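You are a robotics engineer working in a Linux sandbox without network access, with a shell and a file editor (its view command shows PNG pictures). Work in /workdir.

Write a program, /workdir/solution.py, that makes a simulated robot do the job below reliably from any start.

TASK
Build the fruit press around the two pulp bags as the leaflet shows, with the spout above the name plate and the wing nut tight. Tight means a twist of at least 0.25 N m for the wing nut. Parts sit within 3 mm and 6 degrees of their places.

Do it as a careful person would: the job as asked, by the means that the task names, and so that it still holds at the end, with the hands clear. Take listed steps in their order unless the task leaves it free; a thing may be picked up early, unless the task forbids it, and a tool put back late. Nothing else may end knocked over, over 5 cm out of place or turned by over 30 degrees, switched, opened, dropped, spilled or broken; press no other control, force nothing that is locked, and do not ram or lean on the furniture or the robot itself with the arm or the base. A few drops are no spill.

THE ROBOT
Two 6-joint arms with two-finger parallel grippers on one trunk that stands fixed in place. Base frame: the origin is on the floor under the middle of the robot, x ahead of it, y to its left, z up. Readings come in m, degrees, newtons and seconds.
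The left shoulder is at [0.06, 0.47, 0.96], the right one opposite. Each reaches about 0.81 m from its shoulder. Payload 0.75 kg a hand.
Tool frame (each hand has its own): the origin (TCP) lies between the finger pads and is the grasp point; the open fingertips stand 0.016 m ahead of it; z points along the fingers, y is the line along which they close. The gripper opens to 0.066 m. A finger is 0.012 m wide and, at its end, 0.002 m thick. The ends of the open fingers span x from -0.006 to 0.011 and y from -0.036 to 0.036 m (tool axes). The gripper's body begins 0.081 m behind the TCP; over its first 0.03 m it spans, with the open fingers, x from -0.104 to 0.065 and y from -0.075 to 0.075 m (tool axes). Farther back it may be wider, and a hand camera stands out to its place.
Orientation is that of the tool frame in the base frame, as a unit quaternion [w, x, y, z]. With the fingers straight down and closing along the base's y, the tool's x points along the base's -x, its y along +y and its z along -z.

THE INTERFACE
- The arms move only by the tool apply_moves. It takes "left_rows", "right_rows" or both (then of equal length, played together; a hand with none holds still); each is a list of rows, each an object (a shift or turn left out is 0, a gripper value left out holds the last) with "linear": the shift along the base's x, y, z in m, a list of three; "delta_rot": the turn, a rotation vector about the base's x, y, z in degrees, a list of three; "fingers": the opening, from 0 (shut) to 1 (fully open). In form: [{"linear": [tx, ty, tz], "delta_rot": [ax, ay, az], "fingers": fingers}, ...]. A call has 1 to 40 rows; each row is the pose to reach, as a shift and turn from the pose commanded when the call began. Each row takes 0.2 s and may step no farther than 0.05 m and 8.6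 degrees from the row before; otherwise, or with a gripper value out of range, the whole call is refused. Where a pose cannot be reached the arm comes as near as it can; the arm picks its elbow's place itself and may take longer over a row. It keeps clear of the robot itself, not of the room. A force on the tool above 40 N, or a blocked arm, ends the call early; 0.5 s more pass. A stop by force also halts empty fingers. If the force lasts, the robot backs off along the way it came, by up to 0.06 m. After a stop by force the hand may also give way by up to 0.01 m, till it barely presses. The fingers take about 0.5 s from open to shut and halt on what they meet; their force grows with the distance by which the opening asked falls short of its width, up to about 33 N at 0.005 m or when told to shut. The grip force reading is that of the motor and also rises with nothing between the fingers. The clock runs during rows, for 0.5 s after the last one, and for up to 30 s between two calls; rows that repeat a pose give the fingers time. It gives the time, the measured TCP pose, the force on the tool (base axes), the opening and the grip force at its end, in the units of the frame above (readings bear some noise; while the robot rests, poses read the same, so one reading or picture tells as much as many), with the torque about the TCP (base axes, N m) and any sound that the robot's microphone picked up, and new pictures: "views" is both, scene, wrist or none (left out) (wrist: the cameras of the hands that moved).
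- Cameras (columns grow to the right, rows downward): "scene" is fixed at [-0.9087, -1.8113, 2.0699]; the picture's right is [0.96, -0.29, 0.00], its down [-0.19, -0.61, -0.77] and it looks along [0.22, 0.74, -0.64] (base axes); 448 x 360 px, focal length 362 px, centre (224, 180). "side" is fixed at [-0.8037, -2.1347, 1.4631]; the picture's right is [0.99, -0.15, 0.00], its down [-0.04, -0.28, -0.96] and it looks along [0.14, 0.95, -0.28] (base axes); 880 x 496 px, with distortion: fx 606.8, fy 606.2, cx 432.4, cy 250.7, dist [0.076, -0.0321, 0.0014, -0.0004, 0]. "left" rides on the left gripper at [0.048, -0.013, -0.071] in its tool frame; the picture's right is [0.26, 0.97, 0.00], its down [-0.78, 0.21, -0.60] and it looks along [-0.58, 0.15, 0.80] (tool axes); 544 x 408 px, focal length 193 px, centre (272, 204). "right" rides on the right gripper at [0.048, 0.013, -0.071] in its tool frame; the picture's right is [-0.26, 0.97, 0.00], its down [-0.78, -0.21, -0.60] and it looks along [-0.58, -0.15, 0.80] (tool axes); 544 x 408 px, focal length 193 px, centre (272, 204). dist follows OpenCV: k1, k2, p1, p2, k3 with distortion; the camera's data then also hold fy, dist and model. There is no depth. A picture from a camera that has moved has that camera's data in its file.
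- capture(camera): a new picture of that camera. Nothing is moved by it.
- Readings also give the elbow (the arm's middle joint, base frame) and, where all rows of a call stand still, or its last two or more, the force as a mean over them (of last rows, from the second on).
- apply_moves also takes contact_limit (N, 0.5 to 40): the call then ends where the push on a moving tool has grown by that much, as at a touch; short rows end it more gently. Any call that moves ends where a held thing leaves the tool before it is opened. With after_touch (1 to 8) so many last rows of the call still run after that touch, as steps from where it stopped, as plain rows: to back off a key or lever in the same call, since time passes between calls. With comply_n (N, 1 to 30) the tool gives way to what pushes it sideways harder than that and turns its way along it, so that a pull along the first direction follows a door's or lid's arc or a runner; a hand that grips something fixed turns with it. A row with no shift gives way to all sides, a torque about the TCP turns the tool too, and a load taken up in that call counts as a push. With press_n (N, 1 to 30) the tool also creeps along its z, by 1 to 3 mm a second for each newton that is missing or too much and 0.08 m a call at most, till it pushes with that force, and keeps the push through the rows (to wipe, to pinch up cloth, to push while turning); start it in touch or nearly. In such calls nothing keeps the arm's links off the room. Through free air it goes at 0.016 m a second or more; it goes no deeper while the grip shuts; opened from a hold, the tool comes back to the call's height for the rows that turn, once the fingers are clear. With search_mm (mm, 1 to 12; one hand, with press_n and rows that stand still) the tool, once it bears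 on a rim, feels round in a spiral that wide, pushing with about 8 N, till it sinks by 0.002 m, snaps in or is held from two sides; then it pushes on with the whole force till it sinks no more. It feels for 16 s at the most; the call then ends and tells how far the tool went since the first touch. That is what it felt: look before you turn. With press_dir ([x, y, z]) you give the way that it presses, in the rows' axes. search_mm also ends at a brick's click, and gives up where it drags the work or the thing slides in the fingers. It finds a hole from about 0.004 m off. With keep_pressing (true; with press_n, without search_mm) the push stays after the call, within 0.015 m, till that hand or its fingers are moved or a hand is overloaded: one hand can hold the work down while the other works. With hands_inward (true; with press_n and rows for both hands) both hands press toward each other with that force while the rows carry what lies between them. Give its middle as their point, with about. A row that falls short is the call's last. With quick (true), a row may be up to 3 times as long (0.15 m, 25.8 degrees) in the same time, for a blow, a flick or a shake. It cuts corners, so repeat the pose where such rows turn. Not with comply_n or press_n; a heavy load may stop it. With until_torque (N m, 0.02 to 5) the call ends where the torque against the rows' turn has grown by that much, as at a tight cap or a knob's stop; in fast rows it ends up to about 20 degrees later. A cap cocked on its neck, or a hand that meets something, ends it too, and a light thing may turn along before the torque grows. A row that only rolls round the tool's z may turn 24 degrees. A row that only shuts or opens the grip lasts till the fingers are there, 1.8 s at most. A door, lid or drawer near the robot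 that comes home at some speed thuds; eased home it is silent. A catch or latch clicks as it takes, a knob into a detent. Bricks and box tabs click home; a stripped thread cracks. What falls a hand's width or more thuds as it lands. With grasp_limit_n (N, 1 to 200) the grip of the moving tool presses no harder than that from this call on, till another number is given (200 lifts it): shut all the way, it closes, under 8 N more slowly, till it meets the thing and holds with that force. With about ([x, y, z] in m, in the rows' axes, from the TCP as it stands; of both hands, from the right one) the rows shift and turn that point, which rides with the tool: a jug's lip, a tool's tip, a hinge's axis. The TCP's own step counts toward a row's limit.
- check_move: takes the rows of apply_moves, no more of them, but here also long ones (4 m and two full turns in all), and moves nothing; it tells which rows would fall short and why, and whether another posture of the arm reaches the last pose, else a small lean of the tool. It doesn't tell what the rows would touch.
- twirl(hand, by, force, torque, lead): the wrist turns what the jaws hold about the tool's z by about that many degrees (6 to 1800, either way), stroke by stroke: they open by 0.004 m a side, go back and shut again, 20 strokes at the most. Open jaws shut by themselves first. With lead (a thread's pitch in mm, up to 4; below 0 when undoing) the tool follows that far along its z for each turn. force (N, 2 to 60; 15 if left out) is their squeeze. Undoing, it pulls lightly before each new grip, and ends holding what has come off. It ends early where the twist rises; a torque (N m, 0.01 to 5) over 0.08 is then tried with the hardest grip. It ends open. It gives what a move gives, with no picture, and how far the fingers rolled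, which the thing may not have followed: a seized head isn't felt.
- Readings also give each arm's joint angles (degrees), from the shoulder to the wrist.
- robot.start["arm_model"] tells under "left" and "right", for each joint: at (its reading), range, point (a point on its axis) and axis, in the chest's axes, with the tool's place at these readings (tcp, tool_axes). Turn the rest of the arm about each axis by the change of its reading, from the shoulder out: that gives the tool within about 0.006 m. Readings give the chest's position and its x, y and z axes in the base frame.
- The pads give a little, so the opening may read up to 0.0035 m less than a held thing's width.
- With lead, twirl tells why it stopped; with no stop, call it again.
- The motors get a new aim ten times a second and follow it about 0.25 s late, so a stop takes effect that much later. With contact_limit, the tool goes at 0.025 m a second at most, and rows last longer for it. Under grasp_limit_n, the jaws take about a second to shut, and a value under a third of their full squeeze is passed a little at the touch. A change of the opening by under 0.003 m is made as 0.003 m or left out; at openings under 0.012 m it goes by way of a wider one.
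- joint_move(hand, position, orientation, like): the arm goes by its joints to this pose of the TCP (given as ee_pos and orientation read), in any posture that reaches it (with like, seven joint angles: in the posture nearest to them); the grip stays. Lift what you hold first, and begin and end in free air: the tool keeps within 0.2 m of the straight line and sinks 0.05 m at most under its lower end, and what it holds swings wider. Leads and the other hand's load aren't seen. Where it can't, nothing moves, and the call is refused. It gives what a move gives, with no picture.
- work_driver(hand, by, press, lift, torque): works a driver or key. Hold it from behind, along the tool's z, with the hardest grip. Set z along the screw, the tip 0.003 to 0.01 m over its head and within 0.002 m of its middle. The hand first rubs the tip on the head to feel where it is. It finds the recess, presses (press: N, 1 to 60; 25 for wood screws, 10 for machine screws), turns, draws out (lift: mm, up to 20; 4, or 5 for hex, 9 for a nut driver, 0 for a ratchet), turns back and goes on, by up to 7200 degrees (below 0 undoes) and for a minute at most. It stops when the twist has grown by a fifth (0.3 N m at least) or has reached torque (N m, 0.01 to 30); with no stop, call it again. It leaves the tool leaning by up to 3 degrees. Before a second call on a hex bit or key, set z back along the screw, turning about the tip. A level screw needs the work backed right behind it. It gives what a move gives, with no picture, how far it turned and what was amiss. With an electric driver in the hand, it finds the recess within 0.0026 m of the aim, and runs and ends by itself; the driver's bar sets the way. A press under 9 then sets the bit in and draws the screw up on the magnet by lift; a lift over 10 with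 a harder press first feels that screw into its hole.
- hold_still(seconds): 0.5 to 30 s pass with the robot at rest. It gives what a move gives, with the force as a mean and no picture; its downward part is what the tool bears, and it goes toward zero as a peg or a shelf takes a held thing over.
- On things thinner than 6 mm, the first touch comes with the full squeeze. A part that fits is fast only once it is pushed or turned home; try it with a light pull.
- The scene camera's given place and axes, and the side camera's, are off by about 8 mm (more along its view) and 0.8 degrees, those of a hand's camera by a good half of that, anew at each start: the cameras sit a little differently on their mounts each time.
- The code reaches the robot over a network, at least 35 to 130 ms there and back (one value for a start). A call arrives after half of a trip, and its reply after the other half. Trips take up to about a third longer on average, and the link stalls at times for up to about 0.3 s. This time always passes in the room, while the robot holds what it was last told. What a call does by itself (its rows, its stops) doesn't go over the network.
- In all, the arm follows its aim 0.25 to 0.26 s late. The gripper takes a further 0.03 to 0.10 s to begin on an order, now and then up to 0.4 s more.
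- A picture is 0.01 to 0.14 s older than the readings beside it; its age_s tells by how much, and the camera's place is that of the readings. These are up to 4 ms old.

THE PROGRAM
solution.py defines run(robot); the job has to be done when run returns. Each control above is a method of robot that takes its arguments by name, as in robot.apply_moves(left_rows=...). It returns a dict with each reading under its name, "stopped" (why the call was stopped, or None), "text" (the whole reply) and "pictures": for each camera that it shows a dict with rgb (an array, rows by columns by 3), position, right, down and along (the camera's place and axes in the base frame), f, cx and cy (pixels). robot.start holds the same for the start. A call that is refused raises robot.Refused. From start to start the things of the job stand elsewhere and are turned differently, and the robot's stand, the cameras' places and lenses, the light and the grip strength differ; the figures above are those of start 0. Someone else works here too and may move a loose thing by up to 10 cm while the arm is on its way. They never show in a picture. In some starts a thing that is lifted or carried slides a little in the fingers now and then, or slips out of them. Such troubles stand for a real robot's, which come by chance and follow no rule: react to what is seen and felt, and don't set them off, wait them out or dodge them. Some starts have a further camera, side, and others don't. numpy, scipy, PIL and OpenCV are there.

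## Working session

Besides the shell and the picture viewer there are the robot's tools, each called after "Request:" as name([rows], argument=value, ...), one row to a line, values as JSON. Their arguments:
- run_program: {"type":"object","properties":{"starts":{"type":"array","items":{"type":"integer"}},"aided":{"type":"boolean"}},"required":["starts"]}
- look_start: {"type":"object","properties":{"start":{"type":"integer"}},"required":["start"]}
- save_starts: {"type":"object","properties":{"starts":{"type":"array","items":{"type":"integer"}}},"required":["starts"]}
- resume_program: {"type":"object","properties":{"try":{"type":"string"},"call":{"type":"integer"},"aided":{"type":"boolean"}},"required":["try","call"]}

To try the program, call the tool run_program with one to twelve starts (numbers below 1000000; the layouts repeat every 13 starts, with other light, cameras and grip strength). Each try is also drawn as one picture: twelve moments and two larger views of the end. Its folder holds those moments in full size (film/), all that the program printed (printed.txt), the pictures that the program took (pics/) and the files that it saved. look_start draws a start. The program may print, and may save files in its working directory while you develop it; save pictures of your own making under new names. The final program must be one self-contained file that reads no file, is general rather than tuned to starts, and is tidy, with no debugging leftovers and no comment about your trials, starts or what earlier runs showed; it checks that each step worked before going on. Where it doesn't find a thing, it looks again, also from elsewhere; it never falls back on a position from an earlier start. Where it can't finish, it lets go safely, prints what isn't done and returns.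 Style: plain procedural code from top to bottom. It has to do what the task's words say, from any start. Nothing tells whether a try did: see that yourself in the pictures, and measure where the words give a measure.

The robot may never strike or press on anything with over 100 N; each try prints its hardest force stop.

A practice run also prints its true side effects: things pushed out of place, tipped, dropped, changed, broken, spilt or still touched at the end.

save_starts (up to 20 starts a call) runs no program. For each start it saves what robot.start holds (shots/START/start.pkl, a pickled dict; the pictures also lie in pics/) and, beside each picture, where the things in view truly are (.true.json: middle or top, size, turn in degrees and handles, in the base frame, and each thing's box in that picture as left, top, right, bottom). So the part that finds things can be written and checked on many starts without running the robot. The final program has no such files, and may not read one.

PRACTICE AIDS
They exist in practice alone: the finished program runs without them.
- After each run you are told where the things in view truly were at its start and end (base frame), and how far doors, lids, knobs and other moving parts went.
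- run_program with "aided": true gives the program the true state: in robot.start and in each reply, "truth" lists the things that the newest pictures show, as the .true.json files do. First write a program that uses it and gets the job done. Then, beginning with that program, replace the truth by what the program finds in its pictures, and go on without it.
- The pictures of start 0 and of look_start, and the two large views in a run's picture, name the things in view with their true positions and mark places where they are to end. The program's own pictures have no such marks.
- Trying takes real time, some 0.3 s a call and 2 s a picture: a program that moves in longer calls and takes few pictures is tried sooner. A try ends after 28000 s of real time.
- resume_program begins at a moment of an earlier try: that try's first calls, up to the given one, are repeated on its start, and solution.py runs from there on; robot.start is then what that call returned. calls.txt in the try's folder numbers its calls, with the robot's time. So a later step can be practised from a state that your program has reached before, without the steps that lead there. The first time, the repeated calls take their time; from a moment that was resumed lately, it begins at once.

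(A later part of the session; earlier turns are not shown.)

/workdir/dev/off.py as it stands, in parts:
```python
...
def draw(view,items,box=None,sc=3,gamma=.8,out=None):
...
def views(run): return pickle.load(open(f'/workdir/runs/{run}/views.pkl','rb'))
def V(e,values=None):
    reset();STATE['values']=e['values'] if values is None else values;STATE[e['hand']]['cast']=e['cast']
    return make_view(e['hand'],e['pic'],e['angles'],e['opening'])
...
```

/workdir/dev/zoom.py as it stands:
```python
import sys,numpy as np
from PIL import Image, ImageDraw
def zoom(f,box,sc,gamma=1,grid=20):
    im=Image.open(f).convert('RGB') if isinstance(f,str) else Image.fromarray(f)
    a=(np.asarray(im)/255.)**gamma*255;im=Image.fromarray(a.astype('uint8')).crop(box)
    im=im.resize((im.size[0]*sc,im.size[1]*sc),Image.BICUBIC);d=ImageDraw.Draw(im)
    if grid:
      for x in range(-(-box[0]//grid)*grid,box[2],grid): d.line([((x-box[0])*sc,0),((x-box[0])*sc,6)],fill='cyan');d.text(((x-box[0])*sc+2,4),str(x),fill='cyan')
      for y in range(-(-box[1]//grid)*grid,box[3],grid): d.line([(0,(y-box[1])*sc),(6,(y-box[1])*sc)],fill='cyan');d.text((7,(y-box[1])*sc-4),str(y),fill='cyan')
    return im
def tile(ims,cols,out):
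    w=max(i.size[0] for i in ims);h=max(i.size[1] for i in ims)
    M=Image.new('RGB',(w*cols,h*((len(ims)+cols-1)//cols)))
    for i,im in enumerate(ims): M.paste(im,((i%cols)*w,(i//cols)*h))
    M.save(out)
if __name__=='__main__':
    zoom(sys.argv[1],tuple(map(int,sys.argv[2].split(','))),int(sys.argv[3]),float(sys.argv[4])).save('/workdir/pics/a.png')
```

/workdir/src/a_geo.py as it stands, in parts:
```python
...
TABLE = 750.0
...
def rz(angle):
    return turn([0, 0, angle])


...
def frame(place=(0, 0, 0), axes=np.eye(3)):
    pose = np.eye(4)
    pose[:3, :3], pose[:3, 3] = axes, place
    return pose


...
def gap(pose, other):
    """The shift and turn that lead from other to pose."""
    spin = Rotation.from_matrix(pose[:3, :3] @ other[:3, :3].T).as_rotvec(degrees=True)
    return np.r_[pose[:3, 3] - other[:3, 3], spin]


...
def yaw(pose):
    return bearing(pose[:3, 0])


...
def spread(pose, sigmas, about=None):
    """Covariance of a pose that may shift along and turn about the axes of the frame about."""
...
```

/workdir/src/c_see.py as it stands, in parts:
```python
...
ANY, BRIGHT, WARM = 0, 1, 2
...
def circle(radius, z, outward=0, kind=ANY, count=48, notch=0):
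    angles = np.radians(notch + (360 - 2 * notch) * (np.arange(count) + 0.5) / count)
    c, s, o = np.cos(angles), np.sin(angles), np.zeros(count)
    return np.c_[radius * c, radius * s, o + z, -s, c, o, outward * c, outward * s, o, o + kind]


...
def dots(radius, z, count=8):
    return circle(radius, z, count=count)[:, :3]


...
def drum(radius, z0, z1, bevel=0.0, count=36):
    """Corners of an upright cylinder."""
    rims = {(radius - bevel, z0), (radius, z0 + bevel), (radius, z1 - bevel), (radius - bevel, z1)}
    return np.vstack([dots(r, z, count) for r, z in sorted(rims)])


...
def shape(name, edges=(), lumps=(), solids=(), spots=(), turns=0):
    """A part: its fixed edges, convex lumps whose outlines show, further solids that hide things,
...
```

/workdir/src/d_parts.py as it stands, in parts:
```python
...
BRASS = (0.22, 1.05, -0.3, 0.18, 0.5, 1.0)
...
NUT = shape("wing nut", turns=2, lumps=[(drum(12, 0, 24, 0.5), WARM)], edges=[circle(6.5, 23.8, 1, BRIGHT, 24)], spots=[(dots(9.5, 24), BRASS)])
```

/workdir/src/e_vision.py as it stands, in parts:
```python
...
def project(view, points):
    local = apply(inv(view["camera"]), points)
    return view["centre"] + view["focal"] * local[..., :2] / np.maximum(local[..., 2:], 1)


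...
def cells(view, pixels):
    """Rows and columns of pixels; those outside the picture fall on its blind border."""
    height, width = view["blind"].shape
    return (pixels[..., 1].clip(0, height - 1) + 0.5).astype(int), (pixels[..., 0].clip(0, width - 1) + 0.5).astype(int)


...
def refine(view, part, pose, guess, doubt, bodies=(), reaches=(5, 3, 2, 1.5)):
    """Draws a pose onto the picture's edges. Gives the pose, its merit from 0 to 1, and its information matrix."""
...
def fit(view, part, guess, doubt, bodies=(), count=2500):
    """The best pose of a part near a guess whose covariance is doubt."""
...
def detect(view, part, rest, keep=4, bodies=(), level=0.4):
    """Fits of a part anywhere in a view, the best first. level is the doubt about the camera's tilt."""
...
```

```bash
cd /workdir && cat src/e_vision.py src/f_calib.py src/z_run.py
```

```text
# ---------------------------------------------------------------- seeing

FINGER = [np.array([(x, d, z) for x, z, depths in rims for d in depths], float) for rims in (
    [(9, 16.5, (0, 2)), (-3, 16.5, (0, 2)), (19, -37, (6, 26)), (-17, -37, (6, 26))],
    [(19, -37, (6, 28)), (25, -43, (7, 28)), (27, -50, (8, 28)), (25, -56, (8, 28)), (19, -59, (9, 28)),
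     (-23, -59, (9, 28)), (-23, -52, (8, 28)), (-17, -37, (6, 28))],
    [(x, z, (8.5, 28)) for x in (-21, 19) for z in (-59, -81)])]


def mount(hand, values=None):
    """The camera's pose in the tool frame."""
    side = SIDE[hand]
    right, along = np.array([-side * 0.25624, 0.96661, 0]), np.array([-0.57684, -side * 0.15292, 0.80241])
    return nudge(frame([48, 13 * side, -71], np.c_[right, np.cross(along, right), along]), errors(hand, values)[6:12])


def project(view, points):
    local = apply(inv(view["camera"]), points)
    return view["centre"] + view["focal"] * local[..., :2] / np.maximum(local[..., 2:], 1)


def orient(view):
    """Sets a view's poses and the mask of its fingers by the present calibration."""
    view["tool"] = true_pose(view["hand"], view["angles"])
    view["camera"] = view["tool"] @ mount(view["hand"])
    mask = np.zeros(view["image"].shape[:2], np.uint8)
    for side in (-1, 1):
        for corners in FINGER:
            pixels = project(view, apply(view["tool"], (corners + [0, view["opening"] / 2, 0]) * [1, side, 1]))
            cv2.fillConvexPoly(mask, cv2.convexHull(pixels.clip(-9999, 9999).round().astype(np.int32)), 1)
    mask[[0, -1]] = mask[:, [0, -1]] = 1
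    view["blind"] = cv2.dilate(mask, np.ones((7, 7))) > 0
    return view


def make_view(hand, picture, angles, opening):
    image = np.asarray(picture["rgb"], np.float32)
    view = orient({"hand": hand, "angles": angles, "opening": opening, "image": image, "focal": picture["f"],
                   "centre": np.array([picture["cx"], picture["cy"]]) - 0.5})
    logs = np.log(cv2.GaussianBlur(image, (0, 0), 1) + 8)
    tints = np.dstack([logs[..., 0] - logs[..., 1], logs[..., 1] - logs[..., 2], logs.mean(2)])
    upper = tints[:200][~view["blind"][:200]]
    cast = STATE[hand].setdefault("cast", np.median(upper[:, :2], 0))
    grey = upper[np.argsort(np.abs(upper[:, :2] - cast).sum(1))[:len(upper) // 3], 2]
    view["tints"] = tints - np.float32([*cast, np.percentile(grey, 60)])
    return view


def look(hand):
    take_readings(STATE["robot"].apply_moves(**{hand + "_rows": [{"linear": [0, 0, 0]}]}, views="wrist"))
    return make_view(hand, STATE["reply"]["pictures"][hand], STATE[hand]["angles"], STATE[hand]["opening"])


def cells(view, pixels):
    """Rows and columns of pixels; those outside the picture fall on its blind border."""
    height, width = view["blind"].shape
    return (pixels[..., 1].clip(0, height - 1) + 0.5).astype(int), (pixels[..., 0].clip(0, width - 1) + 0.5).astype(int)


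def seen_edges(view, part, pose, bodies=()):
    """The edges of a part that show in a view, with their pixels and normals."""
    eye = view["camera"][:3, 3]
    edges = np.vstack([part["edges"]] + [silhouette(c, apply(inv(pose), eye), kind) for c, kind in part["lumps"]])
    world = placed(edges, pose)
    pixels = project(view, world[:, :3])
    along, side = [project(view, world[:, :3] + 0.1 * world[:, k:k + 3]) - pixels for k in (3, 6)]
    normals = np.c_[along[:, 1], -along[:, 0]] / (np.linalg.norm(along, axis=1)[:, None] + 1e-12)
    normals *= np.where((normals * side).sum(1) < 0, -1, 1)[:, None]
    shown = ~view["blind"][cells(view, pixels)]
    shown[shown] = ~hidden(world[shown, :3], eye, [(part, pose), *bodies])
    return edges[shown], pixels[shown], normals[shown]


def nearest_edges(view, pixels, normals, kinds, reach):
    """How far along each normal the picture has a fitting edge, and how clear that edge is."""
    steps = np.arange(-reach - 1, reach + 1.01, 0.5)
    profile = 0
    for aside in (-1, 0, 1):
        at = (pixels + aside * normals[:, ::-1] * [-1, 1])[:, None] + steps[:, None] * normals[:, None]
        profile += cv2.remap(view["image"], at.astype(np.float32), None, cv2.INTER_CUBIC, None, cv2.BORDER_REPLICATE) / 3
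    slope = profile[:, 3:-1] - profile[:, 1:-3] + 0.5 * (profile[:, 4:] - profile[:, :-4])
    slope /= profile.mean((1, 2))[:, None, None] + 30
    rows = np.arange(len(pixels))
    strength = np.dstack([np.sqrt((slope ** 2).mean(2)), slope @ CHANNELS.T])[rows, :, kinds.astype(int)]
    before, here, after, steps = strength[:, :-2], strength[:, 1:-1], strength[:, 2:], steps[3:-3]
    peaks = (here > before) & (here >= after) & (here > 0.04)
    best = (peaks * np.sqrt(np.abs(here)) * np.exp(-(steps / reach) ** 2)).argmax(1)
    before, here, after, found = before[rows, best], here[rows, best], after[rows, best], peaks[rows, best]
    offsets = steps[best] + 0.25 * (before - after) / np.minimum(before - 2 * here + after, -1e-9)
    return np.where(found, offsets, 0), np.where(found, np.clip(here / 0.15, 0, 1), 0)


def tint_map(view, tint):
    """How well each pixel matches a tint, from 0 to 1."""
    if tint not in view:
        mean, width = np.float32(tint).reshape(2, 3)
        view[tint] = 1 / (1 + (((view["tints"] - mean) / width) ** 2).sum(2) ** 2)
    return view[tint]


def tint_match(view, part, pose, bodies=()):
    """The share of a part's visible spots that have their tint."""
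    matches = []
    for spots, tint in part["spots"]:
        points = apply(pose, spots)
        at = cells(view, project(view, points))
        shown = ~view["blind"][at] & ~hidden(points, view["camera"][:3, 3], [(part, pose), *bodies])
        matches += list(tint_map(view, tint)[at][shown])
    return (sum(matches) + 0.25) / (len(matches) + 0.5)


def refine(view, part, pose, guess, doubt, bodies=(), reaches=(5, 3, 2, 1.5)):
    """Draws a pose onto the picture's edges. Gives the pose, its merit from 0 to 1, and its information matrix."""
    prior, camera = np.linalg.inv(doubt), view["camera"]
    for reach in reaches:
        edges, pixels, normals = seen_edges(view, part, pose, bodies)
        if len(edges) < 8:
            return {"pose": pose, "merit": 0.0, "information": 0 * prior}
        offsets, clarity = nearest_edges(view, pixels, normals, edges[:, 9], reach)
        for _ in range(3):
            points = apply(pose, edges[:, :3])
            misses = ((project(view, points) - pixels) * normals).sum(1) - offsets
            local = apply(inv(camera), points)
            pull = np.c_[normals, -(normals * local[:, :2]).sum(1) / local[:, 2]] * view["focal"] / local[:, 2:]
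            pull = pull @ camera[:3, :3].T
            rows = np.c_[pull, np.radians(np.cross(points - pose[:3, 3], pull))]
            weights = clarity / (1 + (4 * misses / reach) ** 2)
            information = rows.T @ (rows * weights[:, None])
            pose = nudge(pose, -np.linalg.solve(information + prior, rows.T @ (weights * misses) + prior @ gap(pose, guess)))
    sharpness = (clarity * np.exp(-(misses / 0.9) ** 2)).sum() / (len(edges) + 10)
    return {"pose": pose, "merit": sharpness * np.sqrt(tint_match(view, part, pose, bodies)), "information": information}


def edge_maps(view, blur):
    """Nearness to an edge of each of twelve directions and three kinds, for each pixel."""
    if "slopes" not in view:
        smooth = cv2.GaussianBlur(view["image"], (0, 0), 0.8)
        scale = 0.48 * (cv2.GaussianBlur(smooth.mean(2), (0, 0), 3)[..., None] + 30)
        dx, dy = cv2.Sobel(smooth, -1, 1, 0) / scale, cv2.Sobel(smooth, -1, 0, 1) / scale
        xx, xy, yy, kx, ky = (dx * dx).mean(2), (dx * dy).mean(2), (dy * dy).mean(2), dx @ CHANNELS.T, dy @ CHANNELS.T
        view["slopes"] = []
        for c, s in np.float32([(np.cos(a), np.sin(a)) for a in np.arange(12) * np.pi / 6]):
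            power = np.abs(c * c * xx + 2 * c * s * xy + s * s * yy)
            kinds = np.dstack([np.sqrt(power) - np.sqrt(np.abs(xx + yy - power)), c * kx + s * ky - np.abs(c * ky - s * kx)])
            view["slopes"].append((255 * kinds.clip(0, 1)).astype(np.uint8))
    if blur not in view:
        view[blur] = np.array([cv2.GaussianBlur(cv2.dilate(m, np.ones((blur, blur))), (0, 0), blur / 2) for m in view["slopes"]])
        view[blur][:, view["blind"]] = 70
    return view[blur]


def tint_scores(view, spots, places, axes):
    """For many poses at once, how well the spots match their tints."""
    scores = [np.zeros((len(places), 1))]
    for points, tint in spots:
        at = cells(view, project(view, places[:, None] + points @ axes.transpose(0, 2, 1)))
        scores.append(np.where(view["blind"][at], 0.3, tint_map(view, tint)[at]))
    return np.hstack(scores).mean(1)


def fit(view, part, guess, doubt, bodies=(), count=2500):
    """The best pose of a part near a guess whose covariance is doubt."""
    edges, _, normals = seen_edges(view, part, guess, bodies)
    if len(edges) < 8:
        return refine(view, part, guess, guess, doubt, bodies)
    chosen = np.linspace(0, len(edges) - 1, min(len(edges), 100)).astype(int)
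    points, kinds = edges[chosen, :3], edges[chosen, 9].astype(int)
    directions = np.round(np.arctan2(normals[chosen, 1], normals[chosen, 0]) * 6 / np.pi).astype(int) % 12
    spots = [(p[~hidden(apply(guess, p), view["camera"][:3, 3], [(part, guess), *bodies])], tint) for p, tint in part["spots"]]
    random, root = np.random.default_rng(0), np.linalg.cholesky(doubt)
    draws = random.normal(size=(count, 6)) * np.linspace(0.1, 1.4, count)[:, None] ** 0.5
    for blur, scatter in ((7, 0.3), (7, 0.15), (3, 0.08), (3, 0)):
        steps = draws @ root.T
        places = guess[:3, 3] + steps[:, :3]
        axes = Rotation.from_rotvec(steps[:, 3:], degrees=True).as_matrix() @ guess[:3, :3]
        rows, columns = cells(view, project(view, places[:, None] + points @ axes.transpose(0, 2, 1)))
        scores = edge_maps(view, blur)[directions, rows, columns, kinds].mean(1) / 255
        scores += 0.3 * tint_scores(view, spots, places, axes) - 0.002 * (draws ** 2).sum(1)
        draws = draws[np.argsort(-scores)]
        if scatter:
            draws = np.repeat(draws[:30], 25, 0) + scatter * random.normal(size=(750, 6))
    starts = [nudge(guess, root @ draws[0]), nudge(guess, root @ draws[8]), guess]
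    return max((refine(view, part, start, guess, doubt, bodies) for start in starts), key=lambda found: found["merit"])


def sweep(view, part, rest, keep=5):
    """Likely poses of a part anywhere in a view. rest gives its height and the way it lies."""
    random = np.random.default_rng(0)
    count = 120000 if part["turns"] else 50000
    pixels = random.uniform(size=(count, 2)) * view["blind"].shape[::-1]
    rays = np.c_[(pixels - view["centre"]) / view["focal"], np.ones(count)] @ view["camera"][:3, :3].T
    rays = rays[~view["blind"][cells(view, pixels)] & (rays[:, 2] < -0.4 * np.linalg.norm(rays, axis=1))]
    eye = view["camera"][:3, 3]
    places = eye + rays * ((apply(rest, part["spots"][0][0])[:, 2].mean() - eye[2]) / rays[:, 2:])
    places[:, 2] = rest[2, 3]
    places = places[(places[:, 0] > 170) & (places[:, 0] < 830) & (np.abs(places[:, 1]) < 800)]
    if len(places) == 0:
        return []
    spins = random.uniform(0, 360 * bool(part["turns"]), (len(places), 1)) * [0, 0, 1]
    axes = Rotation.from_rotvec(spins, degrees=True).as_matrix() @ rest[:3, :3]
    scores = tint_scores(view, part["spots"], places, axes)
    best = np.argsort(-scores)[:max(1500, min(30000, int((scores > 0.5).sum())))]
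    places, axes, scores = places[best], axes[best].transpose(0, 2, 1), scores[best]
    above = apply(inv(rest), [0, 0, 1e4])
    edges = np.vstack([part["edges"]] + [silhouette(corners, above, kind) for corners, kind in part["lumps"]])
    edges = edges[~hidden(edges[:, :3], above, [(part, frame())])]
    edges = edges[np.linspace(0, len(edges) - 1, 48).astype(int)]
    points = places[:, None] + edges[:, :3] @ axes
    pixels = project(view, points)
    along = project(view, points + edges[:, 3:6] @ axes) - pixels
    directions = np.round(np.arctan2(along[..., 0], -along[..., 1]) * 6 / np.pi).astype(int) % 12
    scores *= edge_maps(view, 3)[(directions, *cells(view, pixels), ANY)].mean(1)
    poses = []
    while len(poses) < keep and scores.max() > 20:
        k = scores.argmax()
        poses.append(frame(places[k], axes[k].T))
        scores[np.linalg.norm(places - places[k], axis=1) < max(20, 0.5 * np.ptp(part["corners"][:, 1]))] = 0
    return poses


def detect(view, part, rest, keep=4, bodies=(), level=0.4):
    """Fits of a part anywhere in a view, the best first. level is the doubt about the camera's tilt."""
    found = []
    for pose in sweep(view, part, rest, keep):
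        doubt = spread(pose, [5, 5, 0.5, 0.1, 0.1, 7 if part["turns"] else 0.1])
        doubt += spread(pose, [0, 0, 0, level, level, 0])
        ray = np.r_[pose[:3, 3] - view["camera"][:3, 3], 0, 0, 0]
        doubt += np.outer(ray, ray) * (0.015 * level) ** 2
        best = fit(view, part, pose, doubt, bodies, 1200)
        if part["turns"] > 2 and best["merit"] > 0.15:
            others = [best["pose"] @ frame(axes=rz(360 * k / part["turns"])) for k in range(part["turns"])]
            best = max((refine(view, part, other, other, doubt, bodies) for other in others), key=lambda f: f["merit"])
        found.append(best)
    found.sort(key=lambda f: -f["merit"])
    return [f for k, f in enumerate(found) if all(apart(f["pose"], g["pose"]) > 20 for g in found[:k])]


# ---------------------------------------------------------------- calibration

ERROR_SIZES = np.tile([2, 1.5, 1.5, 5, 1.5, 3, 5, 5, 5, 0.3, 0.3, 0.3, 5, 5, 2], 2)
OVERHEAD = TABLE + 260      # the tool clears everything at this height
LOOKOUTS = {"left": [(500, 150), (430, 330), (620, 300), (450, -50), (640, 100), (330, 130), (550, 480), (300, 400)],
            "right": [(530, -90), (430, -230), (430, -430), (580, -300), (580, -520), (310, -330), (400, 30), (400, -600),
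                      (270, -130), (680, -150)]}
STANCES = [(25, 15, 60), (15, -15, 125), (35, 0, 75), (25, -20, 0), (15, 15, -65), (30, 10, -125), (35, -15, -70), (10, 0, 0)]


def vantage(hand, place, distance, lean=0, bank=0, roll=0, lowest=OVERHEAD):
    """A pose within reach from which the camera sees a place clear of the fingers."""
    axes = rz(heading(hand, place)) @ turn([bank, 0, 0]) @ leaning(0, lean, roll)
    pose = frame(place - axes @ (mount(hand)[:3, 3] + distance * np.array([-0.1, 0, 1])), axes)
    pose[2, 3] = max(pose[2, 3], lowest)
    for _ in range(60):
        if leeway(hand, pose) > 2:
            break
        outward = 8 * np.sign(motor_angles(hand, pose)[2] - 60)
        pose = shifted(pose, rz(heading(hand, place))[:, 0] * outward)
    return pose


def view_from_above(hand, place):
    """Looks at a place on the table from clear above."""
    lean = np.clip((size(place[:2] - SHOULDER[hand][:2]) - 480) / 7, 0, 35)
    move(hand, vantage(hand, np.r_[place[:2], TABLE], 330 / np.cos(np.radians(lean)), lean))
    return look(hand)


def rise(hand, height=OVERHEAD):
    """Lifts the tool, drawing it in as far as its reach demands."""
    pose = aim(hand)
    pose[2, 3] = max(pose[2, 3], height)
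    while motor_angles(hand, pose)[2] < LOWEST[2]:
        pose = shifted(pose, -5 * rz(heading(hand, pose[:3, 3]))[:, 0])
    move(hand, pose)


def park(hand):
    rise(hand)
    move(hand, frame([380, SHOULDER[hand][1], OVERHEAD + 20], DOWN), opening=OPEN)


def mark_pose(index, values=None):
    x, y, angle = (STATE["values"] if values is None else values)[30 + 3 * index:33 + 3 * index]
    return frame([x, y, TABLE], rz(angle))


def adjust(values, sightings):
    """The calibration and the places of the landmarks that best explain the sightings."""
    def misfits(values):
        mounts = {hand: mount(hand, values) for hand in HANDS}
        return np.concatenate([values[:30] / ERROR_SIZES] + [
            weight @ gap(inv(true_pose(hand, angles, values) @ mounts[hand]) @ mark_pose(index, values), pose)
            for hand, angles, index, pose, weight in sightings])
    return least_squares(misfits, values, loss="soft_l1", f_scale=2, ftol=1e-4, max_nfev=25)


def record(view, part, found, period):
    """Adds a sighting of a landmark to the calibration. A landmark that has moved counts as a new one."""
    to_camera = np.kron(np.eye(2), view["camera"][:3, :3].T)
    doubt = np.linalg.inv(found["information"] + 1e-4 * np.eye(6)) + np.diag([0.2] * 3 + [0.02] * 3)
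    weight = np.linalg.cholesky(np.linalg.inv(to_camera @ doubt @ to_camera.T)).T
    values, pose = STATE["values"], found["pose"]
    options = [((len(values) - 30) // 3, np.r_[values, pose[:2, 3], yaw(pose)])]
    if part["name"] in STATE["marks"]:
        options.insert(0, (STATE["marks"][part["name"]], values))
    for index, start in options:
        twist = period * round((yaw(mark_pose(index, start)) - yaw(pose)) / period)
        sighting = (view["hand"], view["angles"], index, inv(view["camera"]) @ pose @ frame(axes=rz(twist)), weight)
        result = adjust(start, STATE["sightings"] + [sighting])
        if result.cost < STATE["misfit"] + 18:
            STATE["sightings"].append(sighting)
            STATE["values"], STATE["misfit"], STATE["marks"][part["name"]] = result.x, result.cost, index
            return True
    return False


def sight_landmarks(view):
    """Uses the base and the pan in a view for the calibration. True if one of them served."""
    served = False
    for part, period in ((BASE, 90), (PAN, 45)):
        level = 1 if any(sighting[0] == view["hand"] for sighting in STATE["sightings"]) else 3.5
        for found in detect(view, part, frame([0, 0, TABLE]), 2, level=level)[:1]:
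            if found["merit"] > 0.45 and in_sight(view, part, found["pose"]) > 0.6 and record(view, part, found, period):
                served = True
                orient(view)
    return served


def in_sight(view, part, pose):
    """The share of a part that is in the picture and not behind the fingers."""
    points = np.vstack([spots for spots, _ in part["spots"]])
    return 1 - view["blind"][cells(view, project(view, apply(pose, points)))].mean()


def calibrate(hand):
    """Finds the errors of an arm's readings from views of the base and the pan. Gives these views."""
    rise(hand)
    views = []
    for place in LOOKOUTS[hand]:
        view = view_from_above(hand, np.array(place))
        if sight_landmarks(view):
            views.append(view)
            break
    if not views:
        raise RuntimeError("neither the base nor the pan is to be seen")
    for count, (lean, bank, roll) in enumerate(STANCES * 2):
        if count >= len(STANCES) and len(views) >= len(STANCES):
            break
        places = [mark_pose(index)[:3, 3] for index in STATE["marks"].values()]
        place = min(places, key=lambda p: size(p - SHOULDER[hand]))
        move(hand, vantage(hand, place + [0, 0, 30], 320, lean, bank, roll + 15 * (count // len(STANCES))))
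        view = look(hand)
        if sight_landmarks(view):
            views.append(view)
    if len(views) < 6:
        raise RuntimeError(f"the {hand} arm could not be calibrated")
    return views


def begin(robot):
    STATE.update(robot=robot, left={}, right={}, values=np.zeros(30), sightings=[], marks={}, misfit=0.0, seen={})
    take_readings(robot.start)
    for hand in HANDS:
        angles = STATE[hand]["angles"]
        STATE[hand].update(aim=angles, command=links(hand, angles - sag(hand, angles))[0])
```

```bash
cd /workdir && cat dev/mk.sh dev/hooks.py dev/off.py dev/x1.py
```

```text
#!/bin/bash
# mk.sh script [checkpoint]: builds a development solution.py
cd /workdir; cat src/*.py dev/hooks.py > solution.py
[ -n "$2" ] && echo "BLOB = '$(base64 -w0 $2)'" >> solution.py
cat dev/$1.py >> solution.py; python -m py_compile solution.py
# ---- development hooks
import pickle as _pk, time as _tm, traceback as _tb, sys as _sys, base64 as _b64
np.set_printoptions(precision=1, suppress=True, linewidth=170)
_VIEWS, _N, _OUT = [], [0], []
def note(*a):
    _OUT.append(f"[{_N[0]} v{len(_VIEWS)-1}] " + " ".join(f"{x:.2f}" if isinstance(x, (float, np.floating)) else str(x) for x in a))
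_look0, _take0 = look, take_readings
def take_readings(reply):
    _take0(reply)
    if reply is not STATE["robot"].start: _N[0] += 1
    if reply.get("stopped"): note("STOPPED", reply["stopped"])
    for l in reply["text"].split("\n"):
        if not l.startswith(("time", "left", "right", "chest")) and l.strip() and l != reply.get("stopped") and "picture" not in l[:60] and ".png" not in l: note("TEXT", l[:200])
def look(hand):
    v = _look0(hand)
    p = STATE["reply"]["pictures"][hand]
    v["log"] = dict(hand=hand, pic={k: p[k] for k in ("rgb", "f", "cx", "cy")}, angles=v["angles"], opening=v["opening"], values=STATE["values"].copy(),
                    cast=STATE[hand]["cast"], truth=STATE["reply"].get("truth"), call=_N[0], who=_sys._getframe(1).f_code.co_name, fits=[])
    _VIEWS.append(v["log"])
    return v
_fit0 = fit
def fit(view, part, guess, doubt, bodies=(), *a, **k):
    f = _fit0(view, part, guess, doubt, bodies, *a, **k)
    view["log"]["fits"].append((part["name"], guess, doubt, [(b["name"], p) for b, p in bodies], f, _sys._getframe(1).f_code.co_name))
    return f
def checkpoint(name):
    _pk.dump(({k: v for k, v in STATE.items() if k not in ("robot", "reply")}, _N[0]), open(f"ck_{name}.pkl", "wb"))
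    note("CHECKPOINT", name, "time", STATE["reply"]["time"])
def restore(robot, blob):
    s, _N[0] = _pk.loads(_b64.b64decode(blob))
    STATE.update(s, robot=robot)
    take_readings(robot.start)
def run(robot):
    t = _tm.time()
    try:
        main(robot)
    except Exception:
        note(_tb.format_exc()); print(_tb.format_exc()[-400:])
    _pk.dump(_VIEWS, open("views.pkl", "wb"))
    note("real", _tm.time() - t, "cpu", _tm.process_time())
    open("notes.txt", "w").write("\n".join(_OUT) + "\n")
"""offline harness: loads the program's source into this namespace"""
import glob,pickle,sys,time
for _f in sorted(glob.glob('/workdir/src/[a-y]_*.py')): exec(compile(open(_f).read(),_f,'exec'))
from zoom import zoom,tile
np.set_printoptions(precision=2,suppress=True,linewidth=170)
def reset(): STATE.clear();STATE.update(values=np.zeros(24),left={},right={},sightings=[],marks=[],known={})
def draw(view,items,box=None,sc=3,gamma=.8,out=None):
    from PIL import ImageDraw
    pts=[seen_edges(view,*it)[1] for it in items];U=np.vstack(pts+[np.zeros((0,2))])
    if box is None: box=(max(0,int(U[:,0].min())-14),max(0,int(U[:,1].min())-14),min(544,int(U[:,0].max())+14),min(408,int(U[:,1].max())+14)) if len(U) else (0,0,544,408)
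    if out: sc=max(1,int(min(out[0]/(box[2]-box[0]),out[1]/(box[3]-box[1]))))
    im=zoom(view['image'].astype(np.uint8),box,sc,gamma,40);d=ImageDraw.Draw(im)
    for P,col in zip(pts,['lime','cyan','yellow','magenta','white','blue']*9):
        for x,y in (P+.5-box[:2])*sc: d.rectangle([x-(sc>1),y-(sc>1),x,y],fill=col)
    return im
def views(run): return pickle.load(open(f'/workdir/runs/{run}/views.pkl','rb'))
def V(e,values=None):
    reset();STATE['values']=e['values'] if values is None else values;STATE[e['hand']]['cast']=e['cast']
    return make_view(e['hand'],e['pic'],e['angles'],e['opening'])
def part_named(n): return next(p for p in globals().values() if isinstance(p,dict) and p.get('name')==n and 'lumps' in p)
def main(robot):
    begin(robot)
    park("right")
    for hand in HANDS:
        calibrate(hand); note(hand, errors(hand), len(STATE["sightings"]), STATE["misfit"], STATE["values"][30:])
        park(hand)
    checkpoint("cal")
    for hand, part, z in (("left", BAG, 4), ("right", NUT, 0), ("right", WASHER, 0)):
        for place in LOOKOUTS[hand][1:]:
            F = detect(view_from_above(hand, np.array(place)), part, frame([0, 0, TABLE + z]))
            note(part["name"], [round(f["merit"], 2) for f in F])
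            if F and F[0]["merit"] > .33 and F[0]["pose"][1, 3] < 460: break
        X = F[0]["pose"][:3, 3] + [0, 0, 20]
        for lean, bank, roll in ([(30, 0, 0), (30, 20, 60), (35, 15, 140), (25, -15, -140), (30, -25, -60), (40, 0, 0), (35, 25, 0)] if part is BAG else [(0, 0, 0), (15, 20, 70), (0, 0, 140), (25, -20, -70), (30, 0, 0), (20, 30, 0), (20, -30, 0)]):
            move(hand, vantage(hand, X, 140, lean, bank, roll, TABLE + (110 if part is BAG else 70))); look(hand)
        note("done", part["name"], X)
        park(hand) if hand == "left" else rise(hand)
    X = np.array([330, 60, 1000.])
    for roll in (-23, 67, -113):
        move("left", frame(X, leaning(-90, 0, roll)), opening=30)
        for z in (1075, 1000):
            P = frame([400, -110, z], leaning(113, 88, 90))
            move("right", P); look("right"); _VIEWS[-1]["other"] = tool_pose("left")
    park("left"); park("right")
```

```bash
cd /workdir && ls pics | head -80; ls runs/008_start0 runs/008_start0/film; cat dev/zoom.py; cat runs/008_start0/notes.txt | head -40; cat dev/t3.py
```

```text
a.png
b.png
m_left.png
m_right.png
m_scene.png
m_side.png
runs/008_start0:
calls.txt
ck_cal.pkl
film
film.png
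notes.txt
pics
printed.txt
solution.py
views.pkl

runs/008_start0/film:
00_0s.png
01_16s.png
02_51s.png
03_76s.png
04_97s.png
05_122s.png
06_157s.png
07_190s.png
08_225s.png
09_271s.png
10_343s.png
11_399s.png
import sys,numpy as np
from PIL import Image, ImageDraw
def zoom(f,box,sc,gamma=1,grid=20):
    im=Image.open(f).convert('RGB') if isinstance(f,str) else Image.fromarray(f)
    a=(np.asarray(im)/255.)**gamma*255;im=Image.fromarray(a.astype('uint8')).crop(box)
    im=im.resize((im.size[0]*sc,im.size[1]*sc),Image.BICUBIC);d=ImageDraw.Draw(im)
    if grid:
      for x in range(-(-box[0]//grid)*grid,box[2],grid): d.line([((x-box[0])*sc,0),((x-box[0])*sc,6)],fill='cyan');d.text(((x-box[0])*sc+2,4),str(x),fill='cyan')
      for y in range(-(-box[1]//grid)*grid,box[3],grid): d.line([(0,(y-box[1])*sc),(6,(y-box[1])*sc)],fill='cyan');d.text((7,(y-box[1])*sc-4),str(y),fill='cyan')
    return im
def tile(ims,cols,out):
    w=max(i.size[0] for i in ims);h=max(i.size[1] for i in ims)
    M=Image.new('RGB',(w*cols,h*((len(ims)+cols-1)//cols)))
    for i,im in enumerate(ims): M.paste(im,((i%cols)*w,(i//cols)*h))
    M.save(out)
if __name__=='__main__':
    zoom(sys.argv[1],tuple(map(int,sys.argv[2].split(','))),int(sys.argv[3]),float(sys.argv[4])).save('/workdir/pics/a.png')
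[26 v8] left [-0.   0.  -0.1 -3.   0.2  2.2  7.9  0.5 -4.   0.1 -0.  -0.   0.  -0.  -1.2] 15 44.75 [ 555.5   32.3 -176.9  556.8  215.2 -175.3  557.   215.2 -175.3]
[52 v17] right [-0.7 -0.5  0.1  2.2  0.7 -0.7  9.5  5.8 -2.5 -0.1 -0.1 -0.   0.6 -1.4 -1.2] 28 81.46 [ 546.8   24.  -178.   551.4  207.4 -176.4  551.4  207.5 -176.3]
[54 v17] CHECKPOINT cal time 166.30
[56 v18] pulp bag [np.float64(0.45), np.float64(0.14)]
[73 v25] done pulp bag [631.5 366.1 774.4]
[77 v26] wing nut [np.float64(0.46), np.float64(0.1), np.float64(0.1)]
[96 v33] done wing nut [ 401.6 -314.   769.6]
[99 v34] washer [np.float64(0.54), np.float64(0.34), np.float64(0.28), np.float64(0.17)]
[117 v41] done washer [ 391.2 -199.2  770.1]
[140 v47] real 217.36 cpu 36.67
from off import *
OUT=pickle.load(open('t2.pkl','rb'));reset()
EX={'none':[], 'grav':[12,13,14,15],'len':[16,17,18],'sh':[19,20,21],'scale':[22,23,24,25,26,27],'back':[28,29,30,31,32,33]}
SG=np.r_[2,1.5,1.5,5,1.5,3,5,5,5,.4,.4,.4, [2]*4, 5,5,5, 5,5,5,[1.5]*6,[.3]*6]
for s in OUT:
  for h in HANDS:
    D=[]
    for hh,q,name,T,cam,f,dr in OUT[s]:
        if hh==h: D.append((q,T,inv(cam)@f['pose'],np.linalg.cholesky(np.linalg.inv(np.linalg.inv(f['information']+np.eye(6)*1e-4)+np.diag([.25]*3+[.02,.02,.1]))).T,sag(h,q),dr))
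    for nm,ex in EX.items():
        ix=list(range(12))+ex
        def res(y):
            x=np.zeros(34);x[ix]=y;M=mount(h,np.r_[x[:12],x[:12]]);r=[]
            for q,T,Z,W,g,dr in D:
                tl,p,a=links(h,q+x[:6]+g*np.r_[0,x[12:16],0]+x[22:28]/100*(q-[20,25,85,0,60,0])+x[28:]*dr)
                tl=shifted(tl,(p[2]-p[1])*x[16]/306+(p[3]-p[2])*x[17]/300+a[1]*x[18]+x[19:22])
                r.append(W@gap(tl@M@Z,T))
            return np.r_[np.ravel(r),y/SG[ix]]
        o=least_squares(res,np.zeros(len(ix)) if nm=='none' else np.r_[x0,np.zeros(len(ex))],loss='soft_l1',f_scale=2,ftol=1e-4)
        if nm=='none': x0=o.x;print(s,h,len(D),round(o.cost),x0)
        else: print('    ',nm,round(o.cost),o.x[12:])
```

View /workdir/start0/pics/000_side.png

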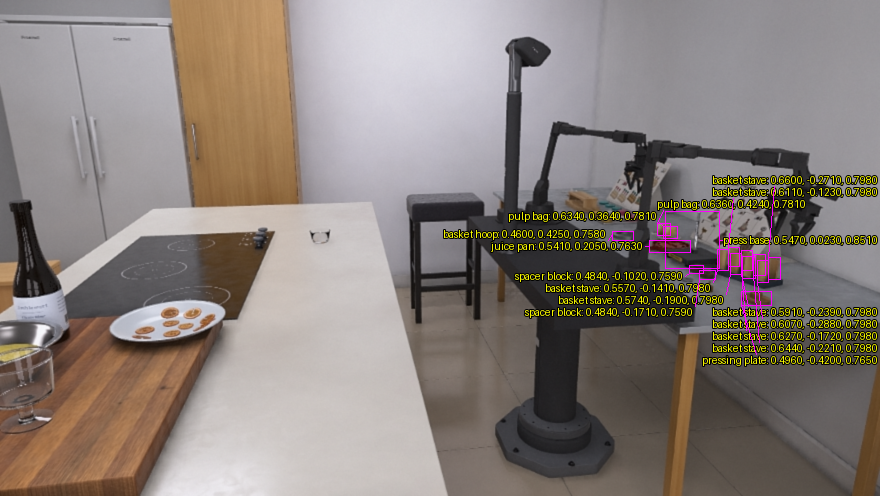

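```bash
cd /workdir/dev && sed -i 's/def reset():.*/def reset(): STATE.clear();STATE.update(values=np.zeros(30),left={},right={},sightings=[],marks={},misfit=0.0,seen={})/' off.py && cat > n1.py <<'E'
from off import *
ims=[]
for run,rng in (('008_start0',range(27,34)),('008_start8',range(27,32))):
    W=views(run)
    for i in rng:
        v=V(W[i]);F=detect(v,NUT,frame([0,0,TABLE]),2)
        c=project(v,F[0]['pose'][:3,3]+[0,0,15]).astype(int)
        print(run,i,F[0]['merit'],F[0]['pose'][:3,3],v['camera'][:3,3])
        ims.append(draw(v,[],(c[0]-55,c[1]-50,c[0]+55,c[1]+50),3))
tile(ims,4,'../pics/a.png')
E
python n1.py
```

```text
008_start0 27 0.3491271595765912 [ 401.22 -314.64  749.67] [ 387.01 -320.19  910.3 ]
008_start0 28 0.39223235954886576 [ 400.35 -315.81  749.77] [ 380.14 -360.78  908.5 ]
008_start0 29 0.4664264571699673 [ 402.22 -313.4   749.64] [ 407.02 -300.44  910.18]
008_start0 30 0.42101083791803495 [ 399.04 -314.75  749.78] [ 330.34 -313.38  889.71]Traceback (most recent call last):
  File "/workdir/dev/n1.py", line 7, in <module>
    c=project(v,F[0]['pose'][:3,3]+[0,0,15]).astype(int)
                ~^^^
IndexError: list index out of range
```

```bash
cd /workdir/dev && cat > n1.py <<'E'
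from off import *
ims=[]
for run,rng in (('008_start0',range(27,34)),('008_start8',range(27,34))):
    W=views(run);X=None
    for i in rng:
        v=V(W[i])
        if X is None: X=detect(v,NUT,frame([0,0,TABLE]),2)[0]['pose'][:3,3]
        c=project(v,X+[0,0,15]).astype(int)
        print(run,i,X,v['camera'][:3,3],c)
        if v['blind'][cells(v,c*1.)]: continue
        ims.append(draw(v,[],(c[0]-55,c[1]-50,c[0]+55,c[1]+50),3))
tile(ims,4,'../pics/a.png')
E
python n1.py
```

```text
008_start0 27 [ 401.22 -314.64  749.67] [ 387.01 -320.19  910.3 ] [275  89]
008_start0 28 [ 401.22 -314.64  749.67] [ 380.14 -360.78  908.5 ] [267  91]
008_start0 29 [ 401.22 -314.64  749.67] [ 407.02 -300.44  910.18] [278  86]
008_start0 30 [ 401.22 -314.64  749.67] [ 330.34 -313.38  889.71] [276  88]
008_start0 31 [ 401.22 -314.64  749.67] [ 408.14 -310.26  884.64] [ 185 -312]
008_start0 32 [ 401.22 -314.64  749.67] [ 371.49 -396.13  879.44] [271  87]
008_start0 33 [ 401.22 -314.64  749.67] [ 321.53 -282.15  881.37] [281  75]
008_start8 27 [ 407.48 -338.67  749.65] [ 394.63 -340.76  908.19] [272  85]
008_start8 28 [ 407.48 -338.67  749.65] [ 381.16 -382.43  902.35] [272  92]
008_start8 29 [ 407.48 -338.67  749.65] [ 416.77 -324.7   911.91] [274  91]
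008_start8 30 [ 407.48 -338.67  749.65] [ 335.52 -332.66  886.55] [272  87]
008_start8 31 [ 407.48 -338.67  749.65] [ 458.47 -317.48  885.44] [ -5184 -24785]
008_start8 32 [ 407.48 -338.67  749.65] [ 373.75 -416.64  880.49] [268  81]
008_start8 33 [ 407.48 -338.67  749.65] [ 328.06 -300.29  880.12] [278  80]
```

View /workdir/pics/a.png

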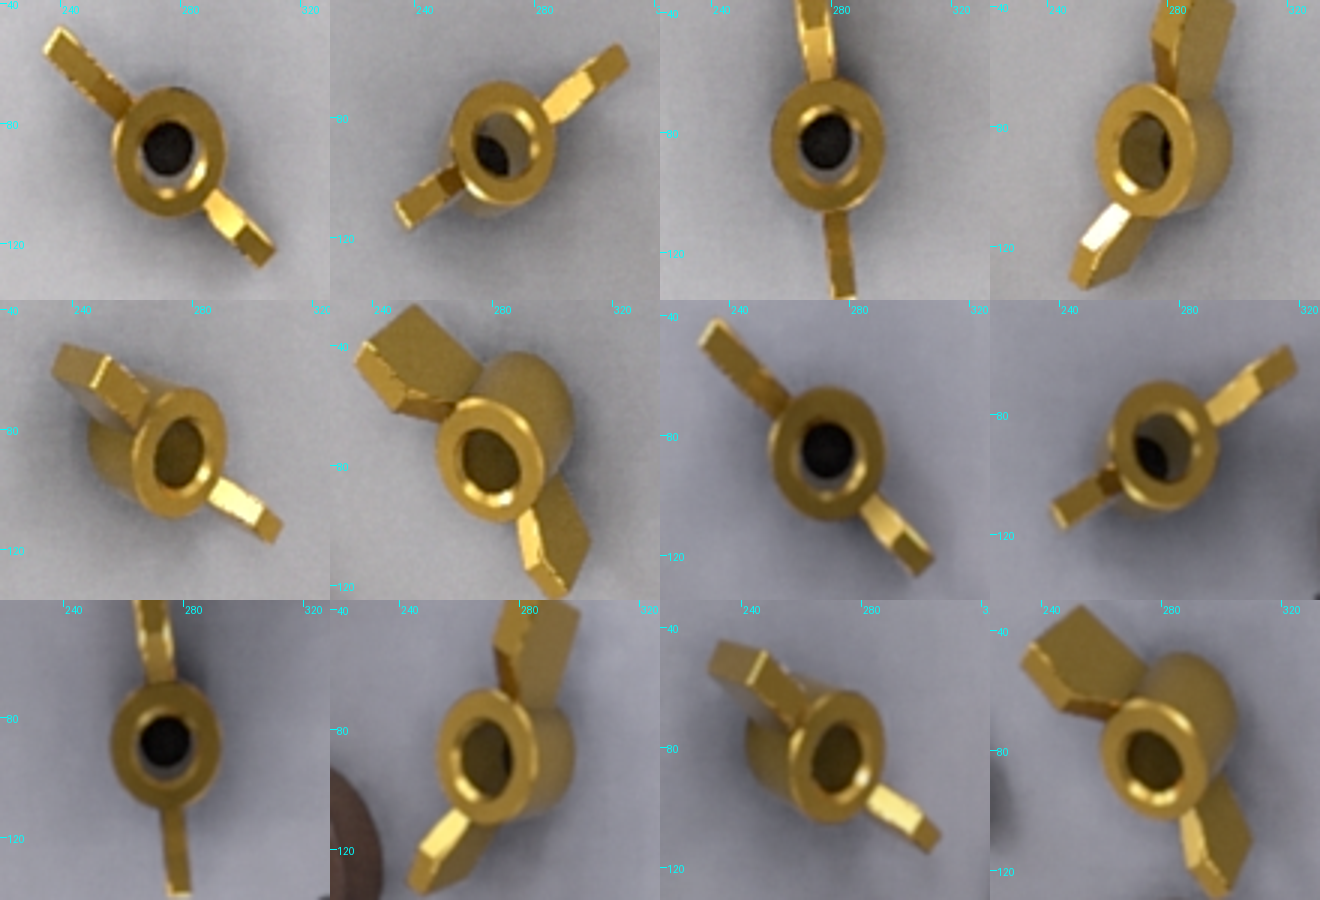

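```bash
cd /workdir/dev && cat > n2.py <<'E'
from off import *
def nut(p):
    R,H,t,z0,r1,z1,r2,z2,r3,z3,z4,rh,zh=p
    wing=np.array([(r,y,z) for r,z in ((R-1,z0),(r1,z1),(r2,z2),(r3,z3),(R-1,z4)) for y in (-t/2,t/2)])
    return shape("wing nut",turns=2,lumps=[(drum(R,0,H,0.6),WARM),(wing,WARM),(wing*[-1,1,1],WARM)],edges=[circle(rh,H-zh,1,BRIGHT,24)],spots=[(dots(9.5,H),BRASS),(np.array([(s*r,0,z) for s in (-1,1) for r,z in ((r3,z3),(r2,z2))]),BRASS)])
p=np.array([12,22,5,3,32,13,33,29,23,30,20,6,1.])
D=[]
for run,rng in (('008_start0',range(27,34)),('008_start8',range(27,34)),('008_start5',range(28,35))):
    W=views(run);X=None
    for i in rng:
        v=V(W[i])
        if X is None: X=detect(v,nut(p),frame([0,0,TABLE]),2)[0]['pose'];X=frame([*X[:2,3],TABLE],rz(yaw(X)))
        if v['blind'][cells(v,project(v,X[:3,3]))]: continue
        f=fit(v,nut(p),X,spread(X,[2,2,.7,.4,.4,3]));D.append([v,X,f['pose']])
def score(p,upd=False):
    P=nut(p);s=0
    for d in D:
        f=refine(d[0],P,d[2],d[1],spread(d[1],[1,1,.3,.1,.1,1]),reaches=(3,1.5));s+=f['merit']
        if upd: d[2]=f['pose']
    return s/len(D)
best=score(p,1)
for st in (2,1,1,.5,.25):
    for k in range(len(p)):
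        for sg in (1,-1):
            while 1:
                q=p.copy();q[k]+=sg*st*(.4 if k in (0,2,11,12) else 1);s=score(q)
                if s>best: best,p=s,q
                else: break
    best=score(p,1);print(st,best,p)
for d in D: print(gap(d[2],d[1]))
tile([draw(d[0],[(nut(p),d[2])],out=(330,300)) for d in D[:12]],4,'../pics/a.png')
E
time python n2.py
```

```text
2 0.5109202723299978 [12.  20.   5.   3.  32.  13.  27.  27.  23.  30.  20.   6.   0.2]
1 0.5276245568192007 [12.  20.   5.   3.  31.  12.  28.  27.  22.  29.  19.   6.   0.6]
1 0.5399795540055154 [12.  20.   5.4  4.  31.  12.  28.  27.  21.  29.  19.   6.   0.6]
0.5 0.5444603935539672 [12.  20.   5.2  4.  31.  12.  28.  27.  21.  29.  19.5  6.   0.6]
0.25 0.546270494372916 [12.   20.    5.2   4.   31.25 12.   28.   27.   21.   28.75 19.5   6.    0.6 ]
[ 0.1   0.09  0.03 -0.   -0.01 -0.02]
[-0.46  0.65  0.02 -0.01 -0.01 -0.28]
[ 0.59  0.85  0.    0.    0.01 -0.27]
[ 0.66 -0.17  0.03 -0.    0.   -0.01]
[-0.48  0.21 -0.04 -0.   -0.01  0.41]
[-0.13 -0.11 -0.08  0.   -0.   -0.1 ]
[ 0.02  0.06  0.01 -0.   -0.01  0.  ]
[-0.31  0.49  0.   -0.   -0.   -0.06]
[-0.07  0.98 -0.03 -0.   -0.   -0.35]
[ 0.28  0.98 -0.01 -0.   -0.    0.05]
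[-0.17  0.2  -0.05 -0.   -0.    0.26]
[-0.33  0.62 -0.09 -0.   -0.   -0.08]
[ 0.11  0.07  0.04 -0.    0.    0.06]
[-0.37  0.7   0.04 -0.    0.   -0.18]
[-0.85  0.77  0.02  0.   -0.    0.05]
[ 0.82 -0.59  0.09  0.    0.    0.02]
[-0.39  0.56  0.02  0.    0.   -0.13]
[-0.23 -0.58  0.08  0.    0.    0.06]
real	0m21.732s
user	0m21.273s
sys	0m0.690s
```

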